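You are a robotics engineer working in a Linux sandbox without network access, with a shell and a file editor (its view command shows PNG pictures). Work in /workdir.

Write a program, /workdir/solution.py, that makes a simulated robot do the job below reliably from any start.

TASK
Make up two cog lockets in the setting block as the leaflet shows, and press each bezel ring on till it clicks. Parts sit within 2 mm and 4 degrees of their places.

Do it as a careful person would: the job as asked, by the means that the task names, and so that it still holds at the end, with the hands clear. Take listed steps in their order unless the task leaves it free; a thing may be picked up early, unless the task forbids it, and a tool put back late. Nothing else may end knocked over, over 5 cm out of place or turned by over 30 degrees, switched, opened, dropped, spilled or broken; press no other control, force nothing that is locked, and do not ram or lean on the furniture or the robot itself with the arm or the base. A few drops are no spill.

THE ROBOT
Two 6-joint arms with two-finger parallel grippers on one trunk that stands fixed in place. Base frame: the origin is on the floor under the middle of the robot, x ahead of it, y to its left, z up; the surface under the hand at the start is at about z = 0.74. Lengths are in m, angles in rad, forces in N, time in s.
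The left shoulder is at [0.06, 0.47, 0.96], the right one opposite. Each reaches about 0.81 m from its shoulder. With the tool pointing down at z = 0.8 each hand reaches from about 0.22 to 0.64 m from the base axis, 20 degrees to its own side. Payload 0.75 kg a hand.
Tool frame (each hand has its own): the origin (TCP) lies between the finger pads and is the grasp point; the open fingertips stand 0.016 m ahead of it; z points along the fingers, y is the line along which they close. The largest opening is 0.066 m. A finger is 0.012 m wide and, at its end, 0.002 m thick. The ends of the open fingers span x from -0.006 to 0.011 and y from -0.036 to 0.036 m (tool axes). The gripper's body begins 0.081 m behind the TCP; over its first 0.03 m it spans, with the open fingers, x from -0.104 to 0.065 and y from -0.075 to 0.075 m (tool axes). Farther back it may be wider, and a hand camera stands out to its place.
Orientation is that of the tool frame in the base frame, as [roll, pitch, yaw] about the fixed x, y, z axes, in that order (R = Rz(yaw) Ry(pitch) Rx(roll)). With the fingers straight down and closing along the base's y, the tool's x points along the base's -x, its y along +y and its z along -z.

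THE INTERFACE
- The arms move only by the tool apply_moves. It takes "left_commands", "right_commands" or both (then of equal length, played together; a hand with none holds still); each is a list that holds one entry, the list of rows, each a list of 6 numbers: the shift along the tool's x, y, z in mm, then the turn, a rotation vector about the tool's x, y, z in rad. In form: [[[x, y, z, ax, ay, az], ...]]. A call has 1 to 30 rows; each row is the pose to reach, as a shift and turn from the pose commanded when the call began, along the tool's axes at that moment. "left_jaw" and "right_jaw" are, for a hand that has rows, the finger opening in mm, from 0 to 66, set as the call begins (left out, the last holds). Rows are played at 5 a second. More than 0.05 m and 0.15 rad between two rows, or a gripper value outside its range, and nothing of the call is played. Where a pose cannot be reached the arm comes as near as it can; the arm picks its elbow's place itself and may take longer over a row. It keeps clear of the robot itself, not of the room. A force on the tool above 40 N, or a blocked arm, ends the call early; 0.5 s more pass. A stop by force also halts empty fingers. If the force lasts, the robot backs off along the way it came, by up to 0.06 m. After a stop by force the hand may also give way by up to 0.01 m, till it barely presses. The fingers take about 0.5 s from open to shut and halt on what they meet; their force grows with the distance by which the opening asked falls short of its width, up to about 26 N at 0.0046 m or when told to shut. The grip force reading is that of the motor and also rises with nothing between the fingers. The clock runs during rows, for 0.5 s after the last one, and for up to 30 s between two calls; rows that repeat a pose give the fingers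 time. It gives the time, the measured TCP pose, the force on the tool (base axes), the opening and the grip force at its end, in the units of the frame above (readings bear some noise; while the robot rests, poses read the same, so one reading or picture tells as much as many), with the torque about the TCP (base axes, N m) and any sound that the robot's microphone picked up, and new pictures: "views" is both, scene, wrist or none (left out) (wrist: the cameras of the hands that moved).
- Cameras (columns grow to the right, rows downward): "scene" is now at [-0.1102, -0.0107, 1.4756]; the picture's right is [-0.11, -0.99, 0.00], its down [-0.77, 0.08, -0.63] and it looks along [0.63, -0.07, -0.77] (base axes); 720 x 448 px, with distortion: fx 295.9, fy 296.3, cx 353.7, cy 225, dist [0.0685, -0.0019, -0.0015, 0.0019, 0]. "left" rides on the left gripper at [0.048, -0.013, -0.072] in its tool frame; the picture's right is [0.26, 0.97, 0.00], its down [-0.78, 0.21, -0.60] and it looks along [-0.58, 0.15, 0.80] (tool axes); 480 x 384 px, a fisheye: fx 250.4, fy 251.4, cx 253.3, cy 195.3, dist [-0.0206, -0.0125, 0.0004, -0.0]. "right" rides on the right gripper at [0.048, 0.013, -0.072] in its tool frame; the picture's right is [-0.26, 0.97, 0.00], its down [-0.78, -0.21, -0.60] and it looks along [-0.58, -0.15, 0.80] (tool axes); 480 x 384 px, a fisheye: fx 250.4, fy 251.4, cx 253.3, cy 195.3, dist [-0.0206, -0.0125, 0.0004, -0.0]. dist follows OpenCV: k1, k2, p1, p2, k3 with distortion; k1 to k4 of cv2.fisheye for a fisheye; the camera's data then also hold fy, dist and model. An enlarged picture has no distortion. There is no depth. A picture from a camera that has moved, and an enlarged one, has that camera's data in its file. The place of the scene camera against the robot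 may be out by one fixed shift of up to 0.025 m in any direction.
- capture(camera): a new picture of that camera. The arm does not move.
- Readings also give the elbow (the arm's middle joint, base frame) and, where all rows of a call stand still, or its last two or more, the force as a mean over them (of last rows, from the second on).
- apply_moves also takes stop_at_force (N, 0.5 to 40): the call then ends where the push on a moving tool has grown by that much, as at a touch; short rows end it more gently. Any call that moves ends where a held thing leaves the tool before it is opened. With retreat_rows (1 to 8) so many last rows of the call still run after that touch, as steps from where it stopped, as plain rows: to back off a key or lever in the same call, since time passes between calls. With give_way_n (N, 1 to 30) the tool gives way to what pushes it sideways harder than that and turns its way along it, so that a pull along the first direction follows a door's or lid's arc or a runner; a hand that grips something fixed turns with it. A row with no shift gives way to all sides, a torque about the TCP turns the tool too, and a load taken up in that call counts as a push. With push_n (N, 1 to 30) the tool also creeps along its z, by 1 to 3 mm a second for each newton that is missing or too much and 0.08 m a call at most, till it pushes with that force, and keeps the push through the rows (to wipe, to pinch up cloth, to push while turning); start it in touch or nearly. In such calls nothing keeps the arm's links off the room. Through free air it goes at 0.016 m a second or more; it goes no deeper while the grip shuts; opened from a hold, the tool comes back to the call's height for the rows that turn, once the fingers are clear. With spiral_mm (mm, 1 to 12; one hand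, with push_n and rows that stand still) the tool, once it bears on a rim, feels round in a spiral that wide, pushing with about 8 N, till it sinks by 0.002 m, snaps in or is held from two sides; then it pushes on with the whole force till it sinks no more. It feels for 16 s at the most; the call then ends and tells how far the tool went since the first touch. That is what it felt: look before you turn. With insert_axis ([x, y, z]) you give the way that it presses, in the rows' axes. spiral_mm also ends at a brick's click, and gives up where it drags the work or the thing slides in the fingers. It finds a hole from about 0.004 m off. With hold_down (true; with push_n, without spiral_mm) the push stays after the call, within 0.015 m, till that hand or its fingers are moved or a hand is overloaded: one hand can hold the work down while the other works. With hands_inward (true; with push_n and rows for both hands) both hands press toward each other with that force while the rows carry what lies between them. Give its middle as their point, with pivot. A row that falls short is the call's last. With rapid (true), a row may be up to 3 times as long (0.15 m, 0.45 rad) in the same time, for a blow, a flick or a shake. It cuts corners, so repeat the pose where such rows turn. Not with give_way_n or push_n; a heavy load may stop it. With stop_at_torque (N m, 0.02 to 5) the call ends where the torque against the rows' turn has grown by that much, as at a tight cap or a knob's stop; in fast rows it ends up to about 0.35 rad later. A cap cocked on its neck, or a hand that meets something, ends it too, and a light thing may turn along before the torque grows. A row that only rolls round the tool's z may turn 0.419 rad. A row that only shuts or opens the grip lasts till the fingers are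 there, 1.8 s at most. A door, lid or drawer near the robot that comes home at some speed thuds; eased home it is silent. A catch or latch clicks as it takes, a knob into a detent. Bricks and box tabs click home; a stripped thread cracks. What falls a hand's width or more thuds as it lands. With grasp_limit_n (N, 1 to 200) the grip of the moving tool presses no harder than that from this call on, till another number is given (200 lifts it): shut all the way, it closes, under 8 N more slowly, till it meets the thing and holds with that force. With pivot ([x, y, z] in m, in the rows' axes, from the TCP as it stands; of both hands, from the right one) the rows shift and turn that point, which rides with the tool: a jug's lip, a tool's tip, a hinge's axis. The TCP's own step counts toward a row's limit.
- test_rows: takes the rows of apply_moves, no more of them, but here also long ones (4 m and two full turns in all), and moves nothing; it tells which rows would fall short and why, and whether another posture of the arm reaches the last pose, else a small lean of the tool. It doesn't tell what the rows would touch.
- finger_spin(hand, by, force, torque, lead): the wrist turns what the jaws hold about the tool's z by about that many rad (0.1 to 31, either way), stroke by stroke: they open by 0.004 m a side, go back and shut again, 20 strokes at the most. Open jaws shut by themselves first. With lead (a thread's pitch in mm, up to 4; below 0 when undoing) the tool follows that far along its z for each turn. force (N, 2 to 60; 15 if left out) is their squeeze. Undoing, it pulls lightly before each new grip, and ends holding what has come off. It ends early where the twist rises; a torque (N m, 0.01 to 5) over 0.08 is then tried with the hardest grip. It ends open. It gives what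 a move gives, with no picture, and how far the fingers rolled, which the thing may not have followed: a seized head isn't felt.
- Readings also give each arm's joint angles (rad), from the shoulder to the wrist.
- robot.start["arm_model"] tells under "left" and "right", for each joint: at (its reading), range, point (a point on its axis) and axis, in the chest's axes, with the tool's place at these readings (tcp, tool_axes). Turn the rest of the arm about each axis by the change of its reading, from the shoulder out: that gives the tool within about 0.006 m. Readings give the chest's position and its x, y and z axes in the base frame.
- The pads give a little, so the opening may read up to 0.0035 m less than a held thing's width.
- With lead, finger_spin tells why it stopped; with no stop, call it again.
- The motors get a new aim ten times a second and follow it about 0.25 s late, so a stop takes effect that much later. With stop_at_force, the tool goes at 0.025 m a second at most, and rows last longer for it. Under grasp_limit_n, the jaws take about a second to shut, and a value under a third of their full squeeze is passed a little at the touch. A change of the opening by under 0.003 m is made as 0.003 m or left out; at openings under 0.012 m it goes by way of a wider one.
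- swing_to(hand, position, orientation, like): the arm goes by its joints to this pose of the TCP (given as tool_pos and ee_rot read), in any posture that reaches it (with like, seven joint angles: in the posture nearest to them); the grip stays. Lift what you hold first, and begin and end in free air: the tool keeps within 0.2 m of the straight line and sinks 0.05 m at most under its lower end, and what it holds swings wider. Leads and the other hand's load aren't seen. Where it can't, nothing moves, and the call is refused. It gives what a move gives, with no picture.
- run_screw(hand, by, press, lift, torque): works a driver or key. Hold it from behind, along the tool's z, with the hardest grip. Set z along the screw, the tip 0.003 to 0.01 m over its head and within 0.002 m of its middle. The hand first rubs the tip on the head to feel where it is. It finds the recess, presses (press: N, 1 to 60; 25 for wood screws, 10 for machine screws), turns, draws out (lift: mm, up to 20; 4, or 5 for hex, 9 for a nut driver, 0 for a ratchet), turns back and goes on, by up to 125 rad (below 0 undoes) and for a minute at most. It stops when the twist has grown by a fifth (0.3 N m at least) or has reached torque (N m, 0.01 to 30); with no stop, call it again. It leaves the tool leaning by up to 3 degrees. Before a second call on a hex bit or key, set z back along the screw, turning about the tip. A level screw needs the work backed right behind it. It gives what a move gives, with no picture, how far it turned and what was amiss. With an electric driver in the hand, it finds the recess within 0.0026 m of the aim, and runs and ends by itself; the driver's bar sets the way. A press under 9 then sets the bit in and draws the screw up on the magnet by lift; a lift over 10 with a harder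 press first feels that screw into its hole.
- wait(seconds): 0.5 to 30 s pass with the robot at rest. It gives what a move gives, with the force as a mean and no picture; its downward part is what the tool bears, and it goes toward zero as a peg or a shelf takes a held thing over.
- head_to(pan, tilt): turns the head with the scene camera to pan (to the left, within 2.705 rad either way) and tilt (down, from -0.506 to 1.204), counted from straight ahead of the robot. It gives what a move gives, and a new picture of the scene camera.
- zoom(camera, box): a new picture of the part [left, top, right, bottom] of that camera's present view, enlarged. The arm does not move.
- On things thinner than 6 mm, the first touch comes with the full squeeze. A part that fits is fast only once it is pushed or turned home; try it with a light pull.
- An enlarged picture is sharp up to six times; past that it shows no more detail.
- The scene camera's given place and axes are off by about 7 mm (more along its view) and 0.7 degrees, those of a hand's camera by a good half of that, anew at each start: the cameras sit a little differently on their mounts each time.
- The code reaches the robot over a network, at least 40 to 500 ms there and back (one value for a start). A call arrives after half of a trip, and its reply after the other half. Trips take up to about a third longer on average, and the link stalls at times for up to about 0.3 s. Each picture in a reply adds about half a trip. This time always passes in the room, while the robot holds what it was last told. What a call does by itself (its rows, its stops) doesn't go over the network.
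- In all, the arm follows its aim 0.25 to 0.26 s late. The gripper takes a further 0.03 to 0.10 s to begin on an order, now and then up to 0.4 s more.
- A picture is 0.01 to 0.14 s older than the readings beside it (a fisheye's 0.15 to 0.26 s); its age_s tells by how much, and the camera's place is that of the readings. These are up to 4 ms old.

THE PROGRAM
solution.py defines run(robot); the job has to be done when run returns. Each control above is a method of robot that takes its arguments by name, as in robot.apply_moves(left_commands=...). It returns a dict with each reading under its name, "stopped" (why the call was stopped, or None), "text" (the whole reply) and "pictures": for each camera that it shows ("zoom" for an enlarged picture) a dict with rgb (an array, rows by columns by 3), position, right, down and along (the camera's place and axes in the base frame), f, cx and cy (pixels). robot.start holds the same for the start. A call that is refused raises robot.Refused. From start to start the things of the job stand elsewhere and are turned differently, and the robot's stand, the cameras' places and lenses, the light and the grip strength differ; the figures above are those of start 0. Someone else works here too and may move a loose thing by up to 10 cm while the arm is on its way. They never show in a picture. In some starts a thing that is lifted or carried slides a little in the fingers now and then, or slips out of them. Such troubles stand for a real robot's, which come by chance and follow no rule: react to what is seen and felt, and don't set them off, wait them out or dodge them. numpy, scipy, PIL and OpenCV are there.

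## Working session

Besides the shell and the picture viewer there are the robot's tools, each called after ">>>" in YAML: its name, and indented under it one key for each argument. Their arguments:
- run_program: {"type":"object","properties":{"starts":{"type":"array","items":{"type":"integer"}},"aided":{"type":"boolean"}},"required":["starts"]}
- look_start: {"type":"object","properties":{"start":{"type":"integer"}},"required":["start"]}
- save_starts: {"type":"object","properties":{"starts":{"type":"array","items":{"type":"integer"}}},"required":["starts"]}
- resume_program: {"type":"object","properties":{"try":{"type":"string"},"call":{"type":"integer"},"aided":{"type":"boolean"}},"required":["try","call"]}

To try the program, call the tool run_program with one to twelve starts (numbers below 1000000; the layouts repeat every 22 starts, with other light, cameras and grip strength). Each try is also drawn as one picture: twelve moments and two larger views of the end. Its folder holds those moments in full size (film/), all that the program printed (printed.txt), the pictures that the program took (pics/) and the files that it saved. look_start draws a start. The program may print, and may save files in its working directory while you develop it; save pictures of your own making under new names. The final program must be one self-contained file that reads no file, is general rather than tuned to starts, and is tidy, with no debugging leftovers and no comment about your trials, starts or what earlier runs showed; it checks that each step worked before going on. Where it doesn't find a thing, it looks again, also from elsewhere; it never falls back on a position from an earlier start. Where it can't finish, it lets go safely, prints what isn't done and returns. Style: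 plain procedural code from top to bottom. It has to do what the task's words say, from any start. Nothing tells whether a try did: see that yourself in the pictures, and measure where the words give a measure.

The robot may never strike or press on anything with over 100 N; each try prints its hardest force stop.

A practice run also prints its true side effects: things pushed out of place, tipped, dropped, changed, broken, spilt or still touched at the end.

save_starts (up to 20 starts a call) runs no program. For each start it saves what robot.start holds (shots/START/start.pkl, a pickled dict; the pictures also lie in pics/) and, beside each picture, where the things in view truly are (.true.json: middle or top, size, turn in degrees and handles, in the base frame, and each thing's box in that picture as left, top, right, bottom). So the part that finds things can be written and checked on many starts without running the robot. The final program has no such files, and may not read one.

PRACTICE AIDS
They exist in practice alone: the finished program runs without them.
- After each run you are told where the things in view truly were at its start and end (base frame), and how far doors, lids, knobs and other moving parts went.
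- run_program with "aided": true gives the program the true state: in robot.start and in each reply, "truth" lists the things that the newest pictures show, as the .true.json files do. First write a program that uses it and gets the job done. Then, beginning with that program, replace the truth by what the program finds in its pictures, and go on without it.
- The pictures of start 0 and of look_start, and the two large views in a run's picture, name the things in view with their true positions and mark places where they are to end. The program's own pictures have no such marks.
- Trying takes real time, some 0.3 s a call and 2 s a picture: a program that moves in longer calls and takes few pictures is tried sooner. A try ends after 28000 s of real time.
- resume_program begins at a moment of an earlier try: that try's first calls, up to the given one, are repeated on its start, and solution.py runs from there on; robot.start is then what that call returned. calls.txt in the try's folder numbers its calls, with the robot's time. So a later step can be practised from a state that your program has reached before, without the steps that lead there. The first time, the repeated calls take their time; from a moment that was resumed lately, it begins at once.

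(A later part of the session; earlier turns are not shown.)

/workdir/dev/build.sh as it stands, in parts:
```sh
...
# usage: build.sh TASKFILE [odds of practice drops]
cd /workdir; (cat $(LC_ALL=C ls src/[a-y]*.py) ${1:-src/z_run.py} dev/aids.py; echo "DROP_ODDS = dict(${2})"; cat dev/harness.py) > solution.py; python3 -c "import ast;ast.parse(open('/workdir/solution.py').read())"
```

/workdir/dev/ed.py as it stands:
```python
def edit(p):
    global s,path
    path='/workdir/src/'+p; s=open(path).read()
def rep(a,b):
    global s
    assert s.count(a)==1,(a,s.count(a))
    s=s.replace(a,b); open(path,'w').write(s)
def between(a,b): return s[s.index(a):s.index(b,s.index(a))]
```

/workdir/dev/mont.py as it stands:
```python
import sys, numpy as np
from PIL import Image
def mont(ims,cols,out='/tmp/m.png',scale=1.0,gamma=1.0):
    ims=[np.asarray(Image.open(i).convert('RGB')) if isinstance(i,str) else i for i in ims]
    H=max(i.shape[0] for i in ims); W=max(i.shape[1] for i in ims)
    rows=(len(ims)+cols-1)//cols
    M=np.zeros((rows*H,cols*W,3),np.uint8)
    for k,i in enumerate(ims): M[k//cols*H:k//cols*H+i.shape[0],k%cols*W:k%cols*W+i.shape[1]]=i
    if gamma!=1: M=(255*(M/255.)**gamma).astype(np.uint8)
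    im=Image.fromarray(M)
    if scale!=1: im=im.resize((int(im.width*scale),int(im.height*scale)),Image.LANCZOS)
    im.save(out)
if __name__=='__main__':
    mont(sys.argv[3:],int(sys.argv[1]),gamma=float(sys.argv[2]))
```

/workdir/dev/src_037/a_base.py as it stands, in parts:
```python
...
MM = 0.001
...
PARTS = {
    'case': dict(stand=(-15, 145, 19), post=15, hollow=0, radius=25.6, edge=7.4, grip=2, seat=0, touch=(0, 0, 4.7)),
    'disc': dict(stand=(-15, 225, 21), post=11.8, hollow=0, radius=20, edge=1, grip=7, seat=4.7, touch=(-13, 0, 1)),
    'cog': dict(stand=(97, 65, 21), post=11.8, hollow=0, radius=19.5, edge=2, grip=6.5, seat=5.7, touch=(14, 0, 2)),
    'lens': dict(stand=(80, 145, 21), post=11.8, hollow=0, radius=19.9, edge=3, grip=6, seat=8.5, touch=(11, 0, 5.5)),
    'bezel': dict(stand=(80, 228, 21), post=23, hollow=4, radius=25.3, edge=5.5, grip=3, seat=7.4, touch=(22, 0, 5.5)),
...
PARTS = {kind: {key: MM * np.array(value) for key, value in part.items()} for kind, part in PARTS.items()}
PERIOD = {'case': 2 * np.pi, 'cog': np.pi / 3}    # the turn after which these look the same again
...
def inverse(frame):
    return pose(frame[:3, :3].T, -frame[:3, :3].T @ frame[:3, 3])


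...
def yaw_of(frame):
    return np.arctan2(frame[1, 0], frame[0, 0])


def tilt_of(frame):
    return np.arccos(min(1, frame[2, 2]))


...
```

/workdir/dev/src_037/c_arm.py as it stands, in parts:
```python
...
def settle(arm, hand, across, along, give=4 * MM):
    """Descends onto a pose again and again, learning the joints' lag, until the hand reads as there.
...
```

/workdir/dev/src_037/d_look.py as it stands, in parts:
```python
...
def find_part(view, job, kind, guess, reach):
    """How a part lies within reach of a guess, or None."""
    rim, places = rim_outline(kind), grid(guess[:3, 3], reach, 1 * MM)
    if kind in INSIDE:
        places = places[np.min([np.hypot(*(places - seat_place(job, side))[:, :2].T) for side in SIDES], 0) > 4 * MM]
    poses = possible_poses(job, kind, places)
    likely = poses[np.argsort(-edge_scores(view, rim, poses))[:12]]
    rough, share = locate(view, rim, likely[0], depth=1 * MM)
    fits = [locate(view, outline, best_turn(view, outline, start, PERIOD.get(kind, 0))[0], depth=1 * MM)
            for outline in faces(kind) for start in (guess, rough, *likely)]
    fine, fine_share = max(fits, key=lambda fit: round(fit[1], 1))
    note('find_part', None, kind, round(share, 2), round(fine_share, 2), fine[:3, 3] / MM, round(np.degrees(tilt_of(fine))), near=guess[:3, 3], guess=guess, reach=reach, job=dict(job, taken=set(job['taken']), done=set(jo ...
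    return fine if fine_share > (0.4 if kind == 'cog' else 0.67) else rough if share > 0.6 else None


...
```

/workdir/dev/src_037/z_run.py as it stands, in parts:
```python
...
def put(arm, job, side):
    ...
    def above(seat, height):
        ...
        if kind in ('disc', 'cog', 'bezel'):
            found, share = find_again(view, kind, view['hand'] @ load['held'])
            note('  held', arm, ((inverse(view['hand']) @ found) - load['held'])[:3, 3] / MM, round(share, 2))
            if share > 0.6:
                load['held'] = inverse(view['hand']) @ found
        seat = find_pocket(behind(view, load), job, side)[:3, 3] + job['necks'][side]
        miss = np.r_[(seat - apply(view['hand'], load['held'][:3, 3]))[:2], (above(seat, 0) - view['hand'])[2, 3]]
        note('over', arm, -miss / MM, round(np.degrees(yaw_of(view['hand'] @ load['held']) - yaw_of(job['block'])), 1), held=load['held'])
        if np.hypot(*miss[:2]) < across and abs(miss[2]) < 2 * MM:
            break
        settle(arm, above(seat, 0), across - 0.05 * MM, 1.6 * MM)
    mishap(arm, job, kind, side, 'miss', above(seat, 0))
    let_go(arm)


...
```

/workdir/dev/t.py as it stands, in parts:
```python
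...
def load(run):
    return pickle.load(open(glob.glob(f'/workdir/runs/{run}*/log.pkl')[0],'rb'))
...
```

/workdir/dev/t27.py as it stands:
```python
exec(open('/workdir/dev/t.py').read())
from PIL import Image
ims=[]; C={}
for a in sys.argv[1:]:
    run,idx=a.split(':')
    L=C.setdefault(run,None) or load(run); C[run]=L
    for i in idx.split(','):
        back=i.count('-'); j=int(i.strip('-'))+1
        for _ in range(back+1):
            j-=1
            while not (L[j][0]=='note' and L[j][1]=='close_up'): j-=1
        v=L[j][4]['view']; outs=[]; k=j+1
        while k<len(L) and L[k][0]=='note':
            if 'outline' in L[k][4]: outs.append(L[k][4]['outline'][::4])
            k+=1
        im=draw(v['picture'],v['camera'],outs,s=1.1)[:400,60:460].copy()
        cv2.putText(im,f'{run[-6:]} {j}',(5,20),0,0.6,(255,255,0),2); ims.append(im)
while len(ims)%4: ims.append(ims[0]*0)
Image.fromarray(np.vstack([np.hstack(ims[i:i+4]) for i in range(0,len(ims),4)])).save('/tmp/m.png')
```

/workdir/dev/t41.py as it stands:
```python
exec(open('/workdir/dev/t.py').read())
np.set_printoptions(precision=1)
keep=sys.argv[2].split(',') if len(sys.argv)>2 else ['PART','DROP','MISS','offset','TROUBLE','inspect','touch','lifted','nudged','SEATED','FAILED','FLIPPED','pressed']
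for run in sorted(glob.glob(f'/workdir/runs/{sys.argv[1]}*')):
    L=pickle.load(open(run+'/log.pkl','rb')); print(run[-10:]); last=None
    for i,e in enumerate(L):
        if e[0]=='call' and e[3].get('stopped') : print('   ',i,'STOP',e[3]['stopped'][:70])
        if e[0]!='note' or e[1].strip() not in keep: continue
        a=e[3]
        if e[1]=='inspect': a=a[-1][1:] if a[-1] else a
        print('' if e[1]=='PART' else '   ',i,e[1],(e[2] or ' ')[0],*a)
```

```bash
cd /workdir && cat > dev/t81.py <<'EOF'
exec(open('/workdir/dev/t.py').read())
from PIL import Image
for run,a,b in (('037_start121',604,672),('037_start116',597,714)):
    L=load(run); print(run)
    for i in range(a,b):
        e=L[i]
        if e[0]=='note' and e[1]=='close_up': print(i,'hand yaw %.1f tilt %.1f'%(np.degrees(yaw_of(e[4]['view']['hand'])),np.degrees(tilt_of(e[4]['view']['hand']))),e[4]['view']['hand'][:3,3]/MM)
        if e[0]=='note' and e[1]=='over': print(i,'   held yaw %.1f tilt %.1f'%(np.degrees(yaw_of(e[4]['held'])),np.degrees(tilt_of(e[4]['held']))),e[3])
        if e[0]=='call' and e[3].get('truth'):
            print(i,'       truth',[(np.round(np.array(t['centre'])*1000),t['yaw'],t['tilt']) for t in e[3]['truth'] if 'cog' in t['name']])
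EOF
python3 dev/t81.py; python3 dev/t27.py 037_start121:625,642,659,664
```

```text
037_start121
605        truth [(array([579.,  15., 762.]), -90.0, 0), (array([482., -95., 778.]), -91.0, 0)]
607        truth [(array([579.,  15., 762.]), -90.0, 0), (array([482., -95., 778.]), -91.0, 0)]
609        truth [(array([579.,  15., 762.]), -90.0, 0), (array([482., -95., 778.]), -91.0, 0)]
611        truth [(array([579.,  15., 762.]), -90.0, 0), (array([482., -95., 778.]), -91.0, 0)]
613        truth [(array([579.,  15., 762.]), -90.0, 0), (array([482., -95., 778.]), -91.0, 0)]
615        truth [(array([579.,  15., 762.]), -90.0, 0), (array([482., -95., 778.]), -91.0, 0)]
616 hand yaw -29.9 tilt 0.4 [94.81 64.64 14.95]
620        truth [(array([580.,  15., 763.]), -90.0, 0), (array([482., -95., 778.]), -91.0, 0)]
621        truth [(array([580.,  15., 763.]), -90.0, 0), (array([482., -95., 778.]), -91.0, 0)]
622 hand yaw -30.0 tilt 0.3 [95.03 64.41 15.07]
626        truth [(array([586.,   9., 811.]), -90.0, 3), (array([482., -95., 778.]), -91.0, 0)]
627        truth [(array([484.,  -2., 806.]), -90.0, 1), (array([482., -95., 778.]), -91.0, 0)]
628        truth [(array([484.,  -2., 806.]), -90.0, 1), (array([482., -95., 778.]), -91.0, 0)]
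630        truth [(array([485.,  -4., 802.]), -90.0, 0), (array([482., -95., 778.]), -91.0, 0)]
632        truth [(array([481.,  -6., 800.]), -91.0, 1), (array([482., -95., 778.]), -91.0, 0)]
634        truth [(array([481.,  -6., 800.]), -91.0, 1), (array([482., -95., 778.]), -91.0, 0)]
636        truth [(array([481.,  -6., 800.]), -91.0, 1), (array([482., -95., 778.]), -91.0, 0)]
637 hand yaw -30.3 tilt 0.4 [-3.01 45.   52.88]
642    held yaw 29.9 tilt 0.3 (array([-1.67, -1.05,  7.2 ]), np.float64(-0.4))
643        truth [(array([481.,  -7., 794.]), -91.0, 1), (array([482., -95., 778.]), -91.0, 0)]
645        truth [(array([483.,  -6., 793.]), -90.0, 1), (array([482., -95., 778.]), -91.0, 0)]
647        truth [(array([481.,  -5., 790.]), -95.0, 1), (array([482., -95., 778.]), -91.0, 0)]
649        truth [(array([483.,  -6., 793.]), -94.0, 1), (array([482., -95., 778.]), -91.0, 0)]
651        truth [(array([483.,  -5., 792.]), -94.0, 1), (array([482., -95., 778.]), -91.0, 0)]
653        truth [(array([483.,  -5., 792.]), -94.0, 1), (array([482., -95., 778.]), -91.0, 0)]
654 hand yaw -30.0 tilt 0.3 [-1.38 45.86 45.51]
659    held yaw 25.7 tilt 0.3 (array([ 0.14, -0.13,  0.44]), np.float64(-4.2))
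660        truth [(array([482.,  -6., 778.]), -94.0, 0), (array([482., -95., 778.]), -91.0, 0)]
661        truth [(array([482.,  -6., 778.]), -94.0, 0), (array([482., -95., 778.]), -91.0, 0)]
662 hand yaw -29.9 tilt 0.9 [-0.54 43.36 53.66]
667        truth [(array([482.,  -6., 778.]), -94.0, 0), (array([482., -95., 778.]), -91.0, 0)]
668 hand yaw -29.9 tilt 0.9 [-0.54 43.36 53.66]
037_start116
598        truth [(array([579.,  15., 762.]), -90.0, 0), (array([482., -95., 778.]), -90.0, 0)]
600        truth [(array([579.,  15., 762.]), -90.0, 0), (array([482., -95., 778.]), -90.0, 0)]
602        truth [(array([579.,  15., 762.]), -90.0, 0), (array([482., -95., 778.]), -90.0, 0)]
604        truth [(array([579.,  15., 762.]), -90.0, 0), (array([482., -95., 778.]), -90.0, 0)]
606        truth [(array([579.,  15., 762.]), -90.0, 0), (array([482., -95., 778.]), -90.0, 0)]
608        truth [(array([579.,  15., 762.]), -90.0, 0), (array([482., -95., 778.]), -90.0, 0)]
610        truth [(array([579.,  15., 762.]), -90.0, 0), (array([482., -95., 778.]), -90.0, 0)]
612        truth [(array([579.,  15., 762.]), -90.0, 0), (array([482., -95., 778.]), -90.0, 0)]
614        truth [(array([579.,  15., 762.]), -90.0, 0), (array([482., -95., 778.]), -90.0, 0)]
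616        truth [(array([579.,  15., 762.]), -90.0, 0), (array([482., -95., 778.]), -90.0, 0)]
618        truth [(array([579.,  15., 762.]), -90.0, 0), (array([482., -95., 778.]), -90.0, 0)]
619 hand yaw -28.5 tilt 0.4 [95.88 65.28 15.21]
623        truth [(array([579.,  16., 762.]), -90.0, 0), (array([482., -95., 778.]), -90.0, 0)]
624        truth [(array([579.,  16., 762.]), -90.0, 0), (array([482., -95., 778.]), -90.0, 0)]
625 hand yaw -28.7 tilt 0.4 [95.84 64.22 15.85]
629        truth [(array([584.,  10., 807.]), -90.0, 2), (array([482., -95., 778.]), -90.0, 0)]
630        truth [(array([481.,  -1., 800.]), -90.0, 2), (array([482., -95., 778.]), -90.0, 0)]
631        truth [(array([481.,  -1., 800.]), -90.0, 2), (array([482., -95., 778.]), -90.0, 0)]
633        truth [(array([483.,  -5., 802.]), -90.0, 0), (array([482., -95., 778.]), -90.0, 0)]
635        truth [(array([481.,  -4., 795.]), -90.0, 1), (array([482., -95., 778.]), -90.0, 0)]
637        truth [(array([483.,  -4., 798.]), -90.0, 0), (array([482., -95., 778.]), -90.0, 0)]
639        truth [(array([483.,  -4., 798.]), -90.0, 0), (array([482., -95., 778.]), -90.0, 0)]
641        truth [(array([483.,  -4., 798.]), -90.0, 0), (array([482., -95., 778.]), -90.0, 0)]
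642 hand yaw -28.5 tilt 0.5 [ 0.86 45.87 52.19]
647    held yaw 28.8 tilt 0.4 (array([1.33, 1.33, 6.62]), np.float64(0.4))
648        truth [(array([484.,  -6., 795.]), -90.0, 1), (array([482., -95., 778.]), -90.0, 0)]
650        truth [(array([482.,  -5., 789.]), -90.0, 1), (array([482., -95., 778.]), -90.0, 0)]
652        truth [(array([484.,  -5., 792.]), -90.0, 0), (array([482., -95., 778.]), -90.0, 0)]
654        truth [(array([483.,  -7., 791.]), -90.0, 1), (array([482., -95., 778.]), -90.0, 0)]
656        truth [(array([482.,  -5., 792.]), -90.0, 1), (array([482., -95., 778.]), -90.0, 0)]
658        truth [(array([483.,  -5., 792.]), -90.0, 1), (array([482., -95., 778.]), -90.0, 0)]
660        truth [(array([483.,  -6., 794.]), -90.0, 1), (array([482., -95., 778.]), -90.0, 0)]
662        truth [(array([481.,  -3., 789.]), -90.0, 1), (array([482., -95., 778.]), -90.0, 0)]
664        truth [(array([483.,  -6., 791.]), -90.0, 1), (array([482., -95., 778.]), -90.0, 0)]
666        truth [(array([483.,  -6., 793.]), -90.0, 0), (array([482., -95., 778.]), -90.0, 0)]
668        truth [(array([483.,  -6., 792.]), -90.0, 1), (array([482., -95., 778.]), -90.0, 0)]
670        truth [(array([483.,  -7., 792.]), -90.0, 0), (array([482., -95., 778.]), -90.0, 0)]
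672        truth [(array([483.,  -4., 792.]), -90.0, 1), (array([482., -95., 778.]), -90.0, 0)]
674        truth [(array([482.,  -7., 794.]), -94.0, 1), (array([482., -95., 778.]), -90.0, 0)]
676        truth [(array([482.,  -5., 792.]), -94.0, 0), (array([482., -95., 778.]), -90.0, 0)]
678        truth [(array([482.,  -5., 792.]), -94.0, 0), (array([482., -95., 778.]), -90.0, 0)]
679 hand yaw -29.0 tilt 0.5 [-0.65 44.79 45.7 ]
684    held yaw 25.6 tilt 0.4 (array([0.3 , 0.63, 0.02]), np.float64(-3.4))
685        truth [(array([485.,  -4., 787.]), -92.0, 1), (array([482., -95., 778.]), -90.0, 0)]
687        truth [(array([481.,  -6., 786.]), -93.0, 2), (array([482., -95., 778.]), -90.0, 0)]
689        truth [(array([483.,  -6., 786.]), -93.0, 1), (array([482., -95., 778.]), -90.0, 0)]
691        truth [(array([481.,  -6., 785.]), -93.0, 2), (array([482., -95., 778.]), -90.0, 0)]
693        truth [(array([482.,  -6., 785.]), -92.0, 2), (array([482., -95., 778.]), -90.0, 0)]
695        truth [(array([482.,  -6., 785.]), -92.0, 2), (array([482., -95., 778.]), -90.0, 0)]
696 hand yaw -25.7 tilt 0.4 [-0.88 43.98 45.08]
701    held yaw 23.4 tilt 0.4 (array([-0.38, -0.28, -1.05]), np.float64(-2.3))
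702        truth [(array([482.,  -6., 778.]), -92.0, 0), (array([482., -95., 778.]), -90.0, 0)]
703        truth [(array([482.,  -6., 778.]), -92.0, 0), (array([482., -95., 778.]), -90.0, 0)]
704 hand yaw -25.8 tilt 1.4 [ 1.45 39.85 57.48]
709        truth [(array([482.,  -6., 778.]), -92.0, 0), (array([482., -95., 778.]), -90.0, 0)]
710 hand yaw -25.8 tilt 1.4 [ 1.45 39.85 57.48]
```

View /tmp/m.png

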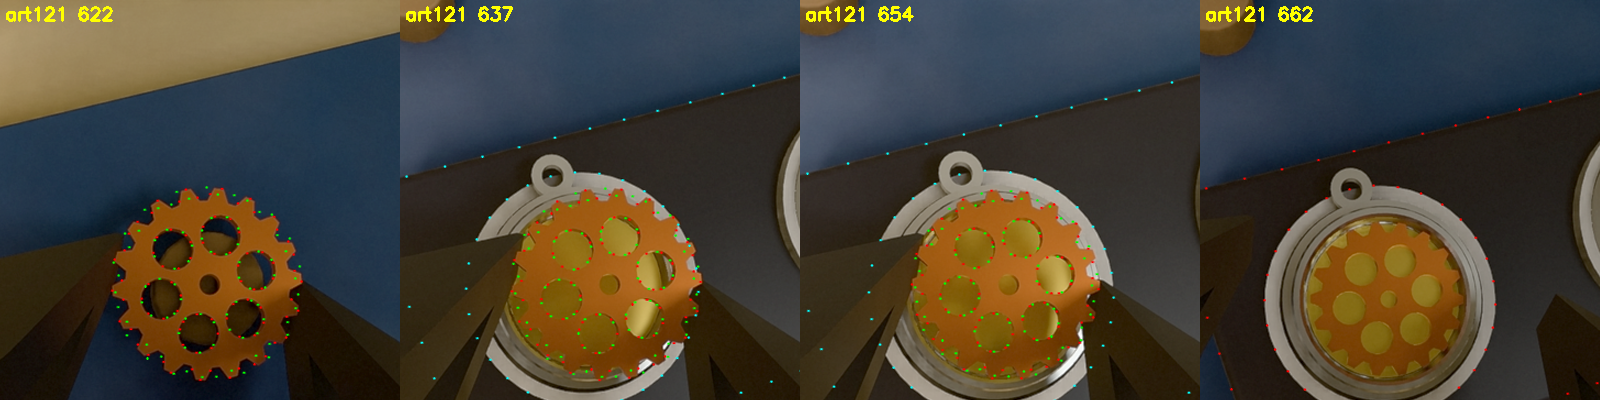

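```bash
cd /workdir && cat > dev/t82.py <<'EOF'
import glob,re,sys
for pat in sys.argv[1:]:
  for run in sorted(glob.glob(f'/workdir/runs/{pat}*')):
    try: lines=open(run+'/notes.txt').read().split('\n')
    except: continue
    out=[]; kind=None; overs=[]; ev=[]
    for l in lines:
        w=l.split()
        if len(w)<2: continue
        if w[1]=='PART': kind=w[2]; overs=[]; ev=[]; first=None
        if kind!='cog': continue
        if w[1]=='over': overs.append(w[-1])
        if w[1] in ('DROP','MISS','nudged','TROUBLE'): ev.append(w[1][0])
        if w[1]=='turns' and first is None: first=l[l.index('['):l.index(']')+1]
        if w[1]=='SEATED': out.append(f"{' '.join(overs[-2:])} {''.join(ev)} {first}")
    print(run[-12:], ' | '.join(out))
EOF
python3 dev/t82.py 024 025 026 027 028 029 030 031 033 034 035 036 037
```

```text
/024_start22 
/024_start23 
/024_start24 
/024_start25 
/024_start26 
/024_start27 
/024_start28 
/024_start29 
/024_start30 
/024_start31 
/024_start32 
/024_start33 
/025_start29 
s/025_start9 
/026_start44  DT None
/026_start45  DT None |  DT None
/026_start46 -0.0 -0.0 DT None
/026_start47 0.0 -0.1 DT None | -0.0 -0.5 DTT None
/027_start44 
/027_start45 
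/028_start48  DTTTTTTTT None |  DTT [0.14 0.38]
/028_start49  DTTTTTTTT None |  DT [0.37 0.07]
/029_start50 0.5 0.5  [-0.09 -0.07] | -0.0 0.1  [0.14 0.18]
/029_start51 -0.1 -0.2  [ 0.6  -0.13] | 0.3 0.1  [ 0.14 -0.35]
/029_start52 0.3 -0.3  [-0.32 -0.48] | 0.5 0.1  [1.28 0.27]
/029_start53 -0.2 0.0  [-0.09 -0.02] | 0.3 0.2  [-0.09 -0.02]
/029_start54 -0.2 -0.2  [ 0.14 -0.07] | 0.5 -0.2  [-0.32 -0.41]
/029_start55 -0.1 0.1  [ 0.14 -0.16] | -0.4 -0.0  [-0.32  0.01]
/029_start66 0.4 -0.2  [ 0.37 -0.06] | 0.1 -0.0  [-0.09 -0.21]
/029_start67 0.0 0.2  [1.28 0.03] | 0.4 0.4  [0.37 0.06]
/029_start68 -0.1 -0.1  [-0.09 -0.37] | 0.1 0.2  [-0.32 -0.27]
/029_start69 -0.0 -0.0  [0.37 0.  ] | 0.0 -0.2  [-0.09 -0.03]
/029_start70 -0.0 -0.2  [-0.32  0.03] | 0.1 0.1  [-0.32 -0.21]
/029_start71 -0.1 -0.1  [0.37 0.18] | -0.1 -0.0  [ 0.14 -0.4 ]
/030_start72 0.3 0.3 M [-0.55 -0.02] | 0.1 0.1 M [-1.7  -0.24]
/030_start73 -0.2 -0.1 M [ 0.14 -0.03] | 0.3 0.1 Mn [ 2.2  -2.44]
/031_start74 
/031_start75 0.1 0.3 DT [-1.24  2.27] | 0.3 0.4 DT [1.05 0.01]
/031_start76  DTn [1.05 1.02] |  DTTTTTTTT None
/031_start77 -0.2 -0.1 DT [-0.32 -0.39]
/033_start76 
/034_start88 -0.1 0.0 DT [-0.09  0.02] |  DTTTTTTTT None
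/034_start89 -0.1 0.2  [ 0.83 -0.1 ] | 0.2 0.3  [-0.32  0.05]
/034_start90  DTTTTTTTT None | 0.0 -0.2  [-0.32 -0.66]
/034_start91  DT [ 0.14 -0.69] | 0.6 0.3  [-0.09 -0.15]
035_start111  DT [-0.09  0.15]
/035_start92 -0.4 -0.1  [ 0.14 -0.1 ] | 0.1 -0.1  [ 0.14 -0.24]
/035_start93 -0.2 -0.1  [ 0.6  -0.43] | -0.0 0.1  [ 0.14 -0.31]
/035_start94  DT [-0.32 -2.28]
/035_start95 -0.2 0.2  [-0.09  0.27]
/036_start96 -59.9 -59.9 DT [-0.32  1.36] | -0.4 0.2 DT [ 9.08 -0.03]
/036_start97  DTn [-0.55 -4.27] | -0.1 0.2  [-0.55 -0.13]
/036_start98 -0.2 0.2  [0.14 0.37] | -0.5 -0.3 DTT [ 0.14 -0.54]
/036_start99 -0.3 0.2 DT [ 1.51 -5.25] | 0.5 -0.3  [-0.55  0.04]
037_start110 -0.0 0.0  [0.14 0.08] | 0.4 -0.2  [-0.32 -0.46]
037_start112 -0.2 0.2  [-0.09 -0.18] | 0.1 0.2  [-0.09  0.21]
037_start113 0.3 0.1  [-1.7  -0.25] | 0.5 0.3  [-0.32  0.42]
037_start114 0.4 -0.3  [ 0.6  -0.29] | -0.2 0.0  [-1.47 -0.27]
037_start115 0.0 0.1  [ 0.14 -0.02] | 0.4 -0.0  [-0.09 -0.3 ]
037_start116 0.3 -0.1  [-0.09 -0.11] | -3.4 -2.3  [-0.09 -2.19]
037_start117 0.0 -0.2  [ 0.37 -0.29] | 0.6 0.3  [-0.32  0.43]
037_start118 0.6 -0.1  [-0.09 -0.24] | 0.1 0.0  [-0.55 -0.03]
037_start119 0.1 0.1  [ 0.14 -0.09] | 0.2 0.1  [0.6 0.5]
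037_start120 0.4 0.1  [-0.09 -0.21] | 0.4 0.3  [0.6  0.48]
037_start121 0.3 -0.6  [ 0.37 -0.82] | -0.4 -4.2 T [-0.55 -4.4 ]
037_start133 -0.2 0.2  [0.37 0.41] | -0.1 0.0  [ 0.14 -0.26]
```

```bash
cd /workdir && cat > /tmp/e.py <<'EOF'
exec(open('/workdir/dev/ed.py').read())
edit('z_run.py')
rep("""        if np.hypot(*miss[:2]) < across and abs(miss[2]) < 2 * MM:
            break
        settle(arm, above(seat, 0), across - 0.05 * MM, 1.6 * MM)""","""        askew = abs(yaw_of(inverse(view['hand']) @ above(seat, 0))) * (kind in PERIOD)
        if max(np.hypot(*miss[:2]), askew * PARTS[kind]['radius']) < across and abs(miss[2]) < 2 * MM:
            break
        settle(arm, above(seat, 0), across - 0.05 * MM, 1.6 * MM)""")
edit('d_look.py')
rep("else 0.67)","else 0.65)")
EOF
python3 /tmp/e.py; sh dev/build.sh src/z_run.py; grep -h " over " runs/037*/notes.txt | awk '{print $NF}' | sort -n | awk '$1>-20 && $1<20' | uniq -c | tr '\n' ';'
```

```text
      1 -19.1;      1 -18.6;      1 -18.5;      1 -18.4;      3 -18.3;      1 -18.2;      1 -18.1;      1 -17.7;      3 -17.4;      3 -17.3;      2 -17.2;      5 -17.1;      2 -17.0;      1 -16.9;      2 -16.7;      1 -16.6;      1 -13.1;      1 -12.9;      2 -12.7;      1 -12.6;      1 -12.3;      1 -12.1;      3 -12.0;      2 -11.9;      3 -11.8;      1 -11.7;      7 -11.6;      4 -11.5;      4 -11.4;      4 -11.3;      3 -11.2;      4 -11.1;      3 -11.0;      4 -10.9;      3 -10.8;      2 -10.7;      7 -10.6;      1 -10.5;      1 -6.1;      1 -4.2;      1 -3.4;      1 -2.3;      1 -0.6;      2 -0.4;      4 -0.3;      8 -0.2;     15 -0.1;      6 -0.0;     13 0.0;     21 0.1;     11 0.2;     19 0.3;      9 0.4;      3 0.5;      4 0.6;      2 12.6;      2 12.8;      1 13.0;      1 13.1;      3 13.2;      2 13.3;      3 13.4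;      2 13.5;      6 13.6;      6 13.7;      1 13.8;      1 13.9;      3 14.0;      1 15.6;      1 15.7;      1 15.9;      1 16.4;      2 16.8;      1 17.2;      1 17.4;      2 17.6;      1 17.8;      1 17.9;      3 18.0;      1 18.2;      1 18.3;      9 18.5;      1 18.6;      1 18.7;      1 18.9;      1 19.2;
```

>>> run_program:
  starts: [120,121,116]
  aided: true

```text
start 120: the program ran to its end; ended at 1002 s after 478 calls; force stops 0; side effects: none; picture: runs/038_start120/film.png
truly, at the start (base frame, m): locket case middle [0.471, 0.045, 0.765], turned -90.0 degrees; finished brass disc middle [0.467, 0.125, 0.761], turned -90.0 degrees; copper cog middle [0.579, -0.035, 0.762], turned -90.0 degrees; domed lens middle [0.562, 0.045, 0.765], turned -90.0 degrees; locket case middle [0.471, -0.245, 0.765], turned -90.0 degrees; finished brass disc middle [0.467, -0.325, 0.761], turned -90.0 degrees; copper cog middle [0.579, -0.165, 0.762], turned -90.0 degrees; domed lens middle [0.562, -0.245, 0.765], turned -90.0 degrees; bezel ring middle [0.562, 0.128, 0.764], turned -90.0 degrees; bezel ring middle [0.562, -0.328, 0.764], turned -90.0 degrees; setting block middle [0.482, -0.1, 0.762], turned -90.0 degrees; blue job board middle [0.517, -0.1, 0.752], turned -90.0 degrees; locket leaflet middle [0.761, -0.144, 0.873], turned -94.0 degrees
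truly, at the end (base frame, m): locket case middle [0.486, -0.055, 0.777], turned -90.0 degrees; finished brass disc middle [0.482, -0.056, 0.776], turned -100.0 degrees; copper cog middle [0.482, -0.055, 0.778], turned -90.0 degrees; domed lens middle [0.482, -0.056, 0.783], turned -101.0 degrees; locket case middle [0.486, -0.145, 0.777], turned -90.0 degrees; finished brass disc middle [0.482, -0.145, 0.776], turned -70.0 degrees; copper cog middle [0.482, -0.145, 0.778], turned -90.0 degrees; domed lens middle [0.482, -0.145, 0.783], turned -75.0 degrees; bezel ring middle [0.481, -0.055, 0.781], turned -103.0 degrees; bezel ring middle [0.482, -0.145, 0.781], turned -73.0 degrees; wax tin middle [0.462, -0.71, 0.748], turned -90.0 degrees; pendant box middle [0.372, -0.71, 0.749], turned -86.0 degrees; setting block middle [0.482, -0.1, 0.762], turned -90.0 degrees; blue job board middle [0.517, -0.1, 0.752], turned -90.0 degrees; locket leaflet middle [0.761, -0.144, 0.873], turned -94.0 degrees; teal mailer left inner wall middle [0.282, -0.736, 0.741], turned to -0.0 degrees (shut 90.0, open 0.0)
truly, parts that move: teal mailer left inner wall turns from 90 (shut) to 0 (open) degrees: -0 at the start, -0 to -0 on the way, -0 at the end; teal mailer left wall top turns from 90 (shut) to 0 (open) degrees: -0 at the start, -0 to -0 on the way, -0 at the end
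The right locket is made up.
The left locket is made up.

start 121: the program ran to its end; ended at 843 s after 430 calls; force stops 0; side effects: none; picture: runs/038_start121/film.png
truly, at the start (base frame, m): locket case middle [0.471, 0.095, 0.765], turned -90.0 degrees; finished brass disc middle [0.467, 0.175, 0.761], turned -90.0 degrees; copper cog middle [0.579, 0.015, 0.762], turned -90.0 degrees; domed lens middle [0.562, 0.095, 0.765], turned -90.0 degrees; locket case middle [0.471, -0.195, 0.765], turned -90.0 degrees; finished brass disc middle [0.467, -0.275, 0.761], turned -90.0 degrees; copper cog middle [0.579, -0.115, 0.762], turned -90.0 degrees; domed lens middle [0.562, -0.195, 0.765], turned -90.0 degrees; bezel ring middle [0.562, 0.178, 0.764], turned -90.0 degrees; bezel ring middle [0.562, -0.278, 0.764], turned -90.0 degrees; setting block middle [0.482, -0.05, 0.762], turned -90.0 degrees; blue job board middle [0.517, -0.05, 0.752], turned -90.0 degrees
truly, at the end (base frame, m): locket case middle [0.487, -0.006, 0.777], turned -90.0 degrees; finished brass disc middle [0.483, -0.005, 0.776], turned -103.0 degrees; copper cog middle [0.483, -0.006, 0.778], turned -90.0 degrees; domed lens middle [0.483, -0.005, 0.783], turned -102.0 degrees; locket case middle [0.486, -0.095, 0.777], turned -89.0 degrees; finished brass disc middle [0.482, -0.096, 0.776], turned -73.0 degrees; copper cog middle [0.482, -0.096, 0.778], turned -90.0 degrees; domed lens middle [0.482, -0.095, 0.783], turned -77.0 degrees; bezel ring middle [0.483, -0.006, 0.781], turned -113.0 degrees; bezel ring middle [0.482, -0.096, 0.781], turned -70.0 degrees; wax tin middle [0.462, -0.66, 0.748], turned -90.0 degrees; pendant box middle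 [0.372, -0.66, 0.749], turned -86.0 degrees; teal mailer left inner wall middle [0.282, -0.686, 0.741], turned to -0.0 degrees (shut 90.0, open 0.0); teal mailer left lid wing middle [0.437, -0.764, 0.741], turned to 0.0 degrees (shut 90.0, open 0.0); teal mailer left back ear middle [0.359, -0.753, 0.741], turned to 0.0 degrees (shut 90.0, open 0.0); teal mailer left wall top middle [0.282, -0.715, 0.741], turned to -0.0 degrees (shut 90.0, open 0.0)
truly, parts that move: teal mailer left inner wall turns from 90 (shut) to 0 (open) degrees: -0 at the start, -0 to -0 on the way, -0 at the end; teal mailer left wall top turns from 90 (shut) to 0 (open) degrees: -0 at the start, -0 to -0 on the way, -0 at the end; teal mailer left lid wing turns from 90 (shut) to 0 (open) degrees: 0 at the start, 0 to 0 on the way, 0 at the end; teal mailer left back ear turns from 90 (shut) to 0 (open) degrees: 0 at the start, 0 to 0 on the way, 0 at the end
The right locket is made up.
The left locket is made up.

start 116: the program ran to its end; ended at 1000 s after 502 calls; force stops 0; side effects: none; picture: runs/038_start116/film.png
truly, at the start (base frame, m): locket case middle [0.471, 0.095, 0.765], turned -90.0 degrees; finished brass disc middle [0.467, 0.175, 0.761], turned -90.0 degrees; copper cog middle [0.579, 0.015, 0.762], turned -90.0 degrees; domed lens middle [0.562, 0.095, 0.765], turned -90.0 degrees; locket case middle [0.471, -0.195, 0.765], turned -90.0 degrees; finished brass disc middle [0.467, -0.275, 0.761], turned -90.0 degrees; copper cog middle [0.579, -0.115, 0.762], turned -90.0 degrees; domed lens middle [0.562, -0.195, 0.765], turned -90.0 degrees; bezel ring middle [0.562, 0.178, 0.764], turned -90.0 degrees; bezel ring middle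 [0.562, -0.278, 0.764], turned -90.0 degrees; setting block middle [0.482, -0.05, 0.762], turned -90.0 degrees; blue job board middle [0.517, -0.05, 0.752], turned -90.0 degrees
truly, at the end (base frame, m): locket case middle [0.486, -0.006, 0.777], turned -91.0 degrees; finished brass disc middle [0.482, -0.005, 0.776], turned -103.0 degrees; copper cog middle [0.481, -0.005, 0.778], turned -90.0 degrees; domed lens middle [0.482, -0.005, 0.783], turned -102.0 degrees; locket case middle [0.486, -0.095, 0.777], turned -92.0 degrees; finished brass disc middle [0.481, -0.094, 0.776], turned -73.0 degrees; copper cog middle [0.481, -0.095, 0.778], turned -89.0 degrees; domed lens middle [0.482, -0.095, 0.783], turned -78.0 degrees; bezel ring middle [0.482, -0.005, 0.781], turned -108.0 degrees; bezel ring middle [0.482, -0.094, 0.781], turned -71.0 degrees; wax tin middle [0.462, -0.66, 0.748], turned -90.0 degrees; pendant box middle [0.372, -0.66, 0.749], turned -86.0 degrees; teal mailer left inner wall middle [0.282, -0.686, 0.741], turned to -0.0 degrees (shut 90.0, open 0.0); teal mailer left lid wing middle [0.437, -0.764, 0.741], turned to 0.0 degrees (shut 90.0, open 0.0); teal mailer left back ear middle [0.359, -0.753, 0.741], turned to 0.0 degrees (shut 90.0, open 0.0); teal mailer left wall top middle [0.282, -0.715, 0.741], turned to -0.0 degrees (shut 90.0, open 0.0)
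truly, parts that move: teal mailer left inner wall turns from 90 (shut) to 0 (open) degrees: -0 at the start, -0 to -0 on the way, -0 at the end; teal mailer left wall top turns from 90 (shut) to 0 (open) degrees: -0 at the start, -0 to -0 on the way, -0 at the end; teal mailer left lid wing turns from 90 (shut) to 0 (open) degrees: 0 at the start, 0 to 0 on the way, 0 at the end; teal mailer left back ear turns from 90 (shut) to 0 (open) degrees: 0 at the start, 0 to 0 on the way, 0 at the end
The right case: the case's bail was not recognised.
The right locket is made up.
The left locket is made up.
```

```bash
cd /workdir && python3 dev/t41.py 038 TROUBLE,FAILED,nudged,turns,twist,BLOCKED,leads,SLID | cut -c1-200; grep -n "" runs/038_start116/notes.txt | sed -n '/PART  case -1/,/PART  case 1/p' | grep -v "locate\|settle" | cut -d: -f2- | cut -c1-200
```

```text
8_start116
    108 turns   -1 0.69 [-4.] ('case', [0.6, 0.3, 0.3], -4, 0) ('cog', [97.0, -20.0, -10.0], 0, 0)
    129   twist r 4.0 [-0.2 -0.6  8.4] 45.2
    131   twist r 0.5 [-0.2 -0.6  8.5] 45.2
    133   twist r 0.4 [-0.3 -0.4  8.5] 45.2
    135   twist r -0.4 [-0.1 -0.3  8.5] 45.2
    140 TROUBLE   the case's bail was not recognised
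    179 turns   -1 0.73 [-1.9] ('case', [-0.4, 1.2, 0.3], -2, 0) ('cog', [97.0, -20.0, -10.0], 0, 0)
    315 turns   1 0.75 [-0.3] ('case', [-0.4, 1.0, 0.3], 0, 0) ('cog', [97.0, 20.0, -10.0], 0, 0)
    416 turns   -1 0.73 [-1.9] ('case', [-0.4, 1.2, 0.3], -2, 0) ('cog', [97.0, -20.0, -10.0], 0, 0)
    554 turns   1 0.69 [-0.5] ('case', [0.6, 0.0, 0.3], 0, 0) ('cog', [97.0, 20.0, -10.0], 0, 0)
    696 turns   -1 0.7 [-2.4 -0.1] ('case', [-0.4, 1.2, 0.3], -2, 0) ('cog', [-1.0, 0.0, 6.0], 0, 0)
    714   twist r 1.2 [-0.4 -1.2  8.9] 45.2
    716   twist r 0.0 [-0.4 -1.3  8.9] 45.2
    722 turns   -1 0.7 [-1.5  1.5] ('case', [-0.4, 1.2, 0.3], -2, 0) ('cog', [-1.0, 1.0, 6.0], 1, 0)
    858 turns   1 0.77 [-1.5  0.2] ('case', [0.6, 0.1, 0.3], -1, 0) ('cog', [0.0, 0.0, 6.0], 0, 0)
    935 turns   -1 0.73 [-1.5  1.4] ('case', [-0.4, 1.2, 0.3], -2, 0) ('cog', [-1.0, 1.0, 6.0], 1, 0)
    1052 turns   1 0.76 [-1.7 -0.1] ('case', [0.6, 0.1, 0.3], -1, 0) ('cog', [0.0, 0.0, 6.0], 0, 0)
    1218 turns   -1 0.71 [-1.5  1.6] ('case', [-0.4, 0.2, 0.3], -2, 0) ('cog', [-1.0, 0.0, 6.0], 1, 0)
    1366 turns   1 0.75 [0.4 0.7] ('case', [-0.4, -0.9, 0.3], -1, 0) ('cog', [-1.0, 0.0, 6.0], 0, 0)
8_start120
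    122 turns   -1 0.7 [-0.1] ('case', [-0.4, 0.0, 0.3], 0, 0) ('cog', [97.0, -20.0, -10.0], 0, 0)
    252 turns   1 0.7 [-0.1] ('case', [-0.4, 0.0, 0.3], 0, 0) ('cog', [97.0, 20.0, -10.0], 0, 0)
    363 turns   -1 0.69 [-0.1] ('case', [-0.4, 0.0, 0.3], 0, 0) ('cog', [97.0, -20.0, -10.0], 0, 0)
    505 turns   1 0.62 [0.4] ('case', [-0.4, 0.0, 0.3], 0, 0) ('cog', [97.0, 20.0, -10.0], 0, 0)
    637 turns   -1 0.71 [-0.1 -0.5] ('case', [-0.4, 0.0, 0.3], 0, 0) ('cog', [-1.0, 0.0, 6.0], 0, 0)
    756 turns   1 0.7 [ 0.1 -0.2] ('case', [-0.4, 0.0, 0.3], 0, 0) ('cog', [0.0, 0.0, 6.0], 0, 0)
    859 turns   -1 0.68 [ 0.1 -0.2] ('case', [-0.4, 0.0, 0.3], 0, 0) ('cog', [-1.0, 0.0, 6.0], 0, 0)
    974 turns   1 0.72 [0.1 0.3] ('case', [-0.4, 0.0, 0.3], 0, 0) ('cog', [0.0, 0.0, 6.0], 0, 0)
    1141 turns   -1 0.68 [0.1 0.4] ('case', [-0.4, 0.0, 0.3], 0, 0) ('cog', [0.0, 0.0, 6.0], 0, 0)
    1323 turns   1 0.69 [0.6 0.2] ('case', [-0.4, 0.0, 0.3], 0, 0) ('cog', [0.0, 0.0, 6.0], 0, 0)
8_start121
    134 turns   -1 0.72 [1.5] ('case', [-0.4, -0.1, 0.3], 1, 0) ('cog', [97.0, -20.0, -10.0], 0, 0)
    212 turns   1 0.75 [-0.3] ('case', [0.6, 0.0, 0.3], 0, 0) ('cog', [97.0, 20.0, -10.0], 0, 0)
    337 turns   -1 0.73 [1.5] ('case', [-0.4, -0.1, 0.3], 1, 0) ('cog', [97.0, -20.0, -10.0], 0, 0)
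    441 turns   1 0.65 [-0.3] ('case', [0.6, 0.0, 0.3], 0, 0) ('cog', [97.0, 20.0, -10.0], 0, 0)
    569 turns   -1 0.74 [ 1.3 -0.3] ('case', [-0.4, -0.1, 0.3], 1, 0) ('cog', [0.0, 0.0, 6.0], 0, 0)
    686 turns   1 0.66 [-0.8 -0.2] ('case', [0.6, 0.0, 0.3], 0, 0) ('cog', [1.0, 0.0, 6.0], 0, 0)
    769 turns   -1 0.74 [ 1.3 -0.2] ('case', [-0.4, -0.1, 0.3], 1, 0) ('cog', [0.0, 0.0, 6.0], 0, 0)
    866 turns   1 0.66 [-0.5 -0.1] ('case', [0.6, 0.0, 0.3], 0, 0) ('cog', [1.0, 0.0, 6.0], 0, 0)
    1034 turns   -1 0.72 [1.5 0.1] ('case', [-0.4, -0.1, 0.3], 1, 0) ('cog', [-1.0, -1.0, 6.0], 0, 0)
    1201 turns   1 0.74 [0.1 0.7] ('case', [0.6, -1.0, 0.3], 0, 0) ('cog', [1.0, -1.0, 6.0], 0, 0)
23 PART  case -1 36.9
24 plan r -1.02
25 choose r 0.35 [0.39 0.39]
28 look r [0.99 0.78] [-0.99 -0.76 -1.53] [-0.65  0.06  0.68] block [-0.03 -0.63] -0.1
34 look r [0.97 0.97] [-1.67  0.94 -0.13] [0.21 0.24 0.18] block [ 0.03 -0.58] -0.1
52 find_part  case 0.95 1.0 [ -15.25 -145.25   18.86] 0
53 grip r [ -16.18 -145.63   16.86] 9.4 ('case', [-15.4, -100.0, -11.7], 0, 0)
61   check r [-1.14  0.65  0.04] 0.97
66 lifted r [2.98 0.06 2.16] 0.0 0.99 50.7 ('case', [-15.4, -100.0, -11.7], 0, 1)
70 look r [0.9  0.96] [ 2.66 -0.73  0.97] [ 0.04 -0.15 -0.52] block [ 0.29 -0.48] 0.1
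76 look r [0.99 0.99] [-1.07  0.26 -0.01] [0.06 0.2  0.12] block [ 0.37 -0.45] 0.0
80 over r [-1.18  1.49  4.77] 0.1
86 over r [-0.02  0.72 -0.16] 0.2
98 over r [0.1  0.38 0.56] 0.1
103 inspect  case -1 0.78 [ 0.8  0.3 -0. ] ('case', [0.6, 0.3, 0.3], -4, 0)
104   light  -0.5
108 turns  -1 0.69 [-3.99] ('case', [0.6, 0.3, 0.3], -4, 0) ('cog', [97.0, -20.0, -10.0], 0, 0)
109 plan r 0.19
110 choose r 0.35 [0.53 0.58]
114 look r [0.94 0.98] [ 1.4  -0.42 -0.33] [-0.17 -0.14 -0.23] block [ 0.38 -0.51] 0.1
120 look r [0.98 0.98] [-1.16  0.75 -0.07] [ 0.13 -0.    0.1 ] block [ 0.28 -0.27] 0.1
129   twist r 4.0 [-0.16 -0.57  8.36] 45.2
131   twist r 0.5 [-0.2  -0.58  8.53] 45.2
133   twist r 0.4 [-0.3  -0.38  8.52] 45.2
135   twist r -0.4 [-0.07 -0.33  8.53] 45.2
140 TROUBLE  the case's bail was not recognised
147 look r [0.98 0.81] [ 8.98 16.77 -1.3 ] [-0.38 -2.48  0.77] block [-0.5  -0.14] -0.1
150 look l [1.   0.73] [ 2.26 13.41 -0.9 ] [-2.2   1.21  1.76] block [ 0.26 -0.45] 0.0
151 plan r 0.14
152 choose r 0.35 [0.61]
156 look r [1.   0.98] [-0.16  2.6   2.91] [ 0.73  0.17 -0.49] block [ 0.04 -0.05] 0.0
157 plan r 0.14
158 choose r 0.35 [0.53 0.53]
161 look r [0.94 0.98] [-0.62 -0.23 -1.7 ] [-0.34  0.34  0.12] block [ 0.34 -0.41] 0.1
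167 look r [0.98 0.98] [-1.32  0.26  0.2 ] [-0.01 -0.06  0.12] block [ 0.25 -0.16] 0.1
174 inspect  case -1 0.83 [-0.4  0.6 -0. ] ('case', [-0.4, 1.2, 0.3], -2, 0)
175   light  -0.33
179 turns  -1 0.73 [-1.92] ('case', [-0.4, 1.2, 0.3], -2, 0) ('cog', [97.0, -20.0, -10.0], 0, 0)
180 SEATED  ('case', [-0.4, 1.2, 0.3], -2, 0)
181 PART  case 1 130.9
```

```bash
cd /workdir && python3 dev/t27.py 038_start116:98,108,140,179; python3 - <<'EOF'
exec(open('/workdir/dev/t.py').read())
L=load('038_start116')
for i in range(128,141):
    e=L[i]
    if e[0]=='call': print(i,e[1],{k:v for k,v in e[2].items() if 'comm' not in k},e[3].get('stopped'),[(np.round(np.array(t['centre'])*1000),t['yaw'],t['tilt']) for t in e[3].get('truth',[]) if 'case' in t['name']], e[3].get('right_tool_pos'),e[3].get('right_grip_width'))
    else: print(i,e[1],e[3])
EOF
```

```text
128 apply_moves {'grasp_limit_n': 6, 'right_jaw': 0.0} None [(array([471.,  95., 765.]), -90.0, 0), (array([487., -95., 777.]), -95.0, 1)] [0.4818, -0.1066, 0.7916] 0.0452
129   twist (np.float64(4.0), array([-0.16, -0.57,  8.36]), 45.2)
130 apply_moves {} None [(array([471.,  95., 765.]), -90.0, 0), (array([487., -95., 777.]), -91.0, 1)] [0.4817, -0.1063, 0.7918] 0.0452
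131   twist (np.float64(0.5), array([-0.2 , -0.58,  8.53]), 45.2)
132 apply_moves {} None [(array([471.,  95., 765.]), -90.0, 0), (array([487., -94., 777.]), -91.0, 1)] [0.4816, -0.1061, 0.7918] 0.0452
133   twist (np.float64(0.4), array([-0.3 , -0.38,  8.52]), 45.2)
134 apply_moves {} None [(array([471.,  95., 765.]), -90.0, 0), (array([487., -94., 777.]), -90.0, 1)] [0.4818, -0.106, 0.7918] 0.0452
135   twist (np.float64(-0.4), array([-0.07, -0.33,  8.53]), 45.2)
136 apply_moves {'stop_at_force': 40, 'right_jaw': 66.0} None [(array([471.,  95., 765.]), -90.0, 0), (array([486., -94., 777.]), -92.0, 0)] [0.4847, -0.1032, 0.8054] 0.066
137 zoom {'camera': 'right', 'box': [135, 70, 375, 262]} None [(array([471.,  95., 765.]), -90.0, 0), (array([486., -94., 777.]), -92.0, 0)] None None
138 close_up ()
139   locate (np.float64(0.89), array([  0.21, -45.62,  30.38]), np.float64(-0.2), 0)
140 TROUBLE ("the case's bail was not recognised",)
```

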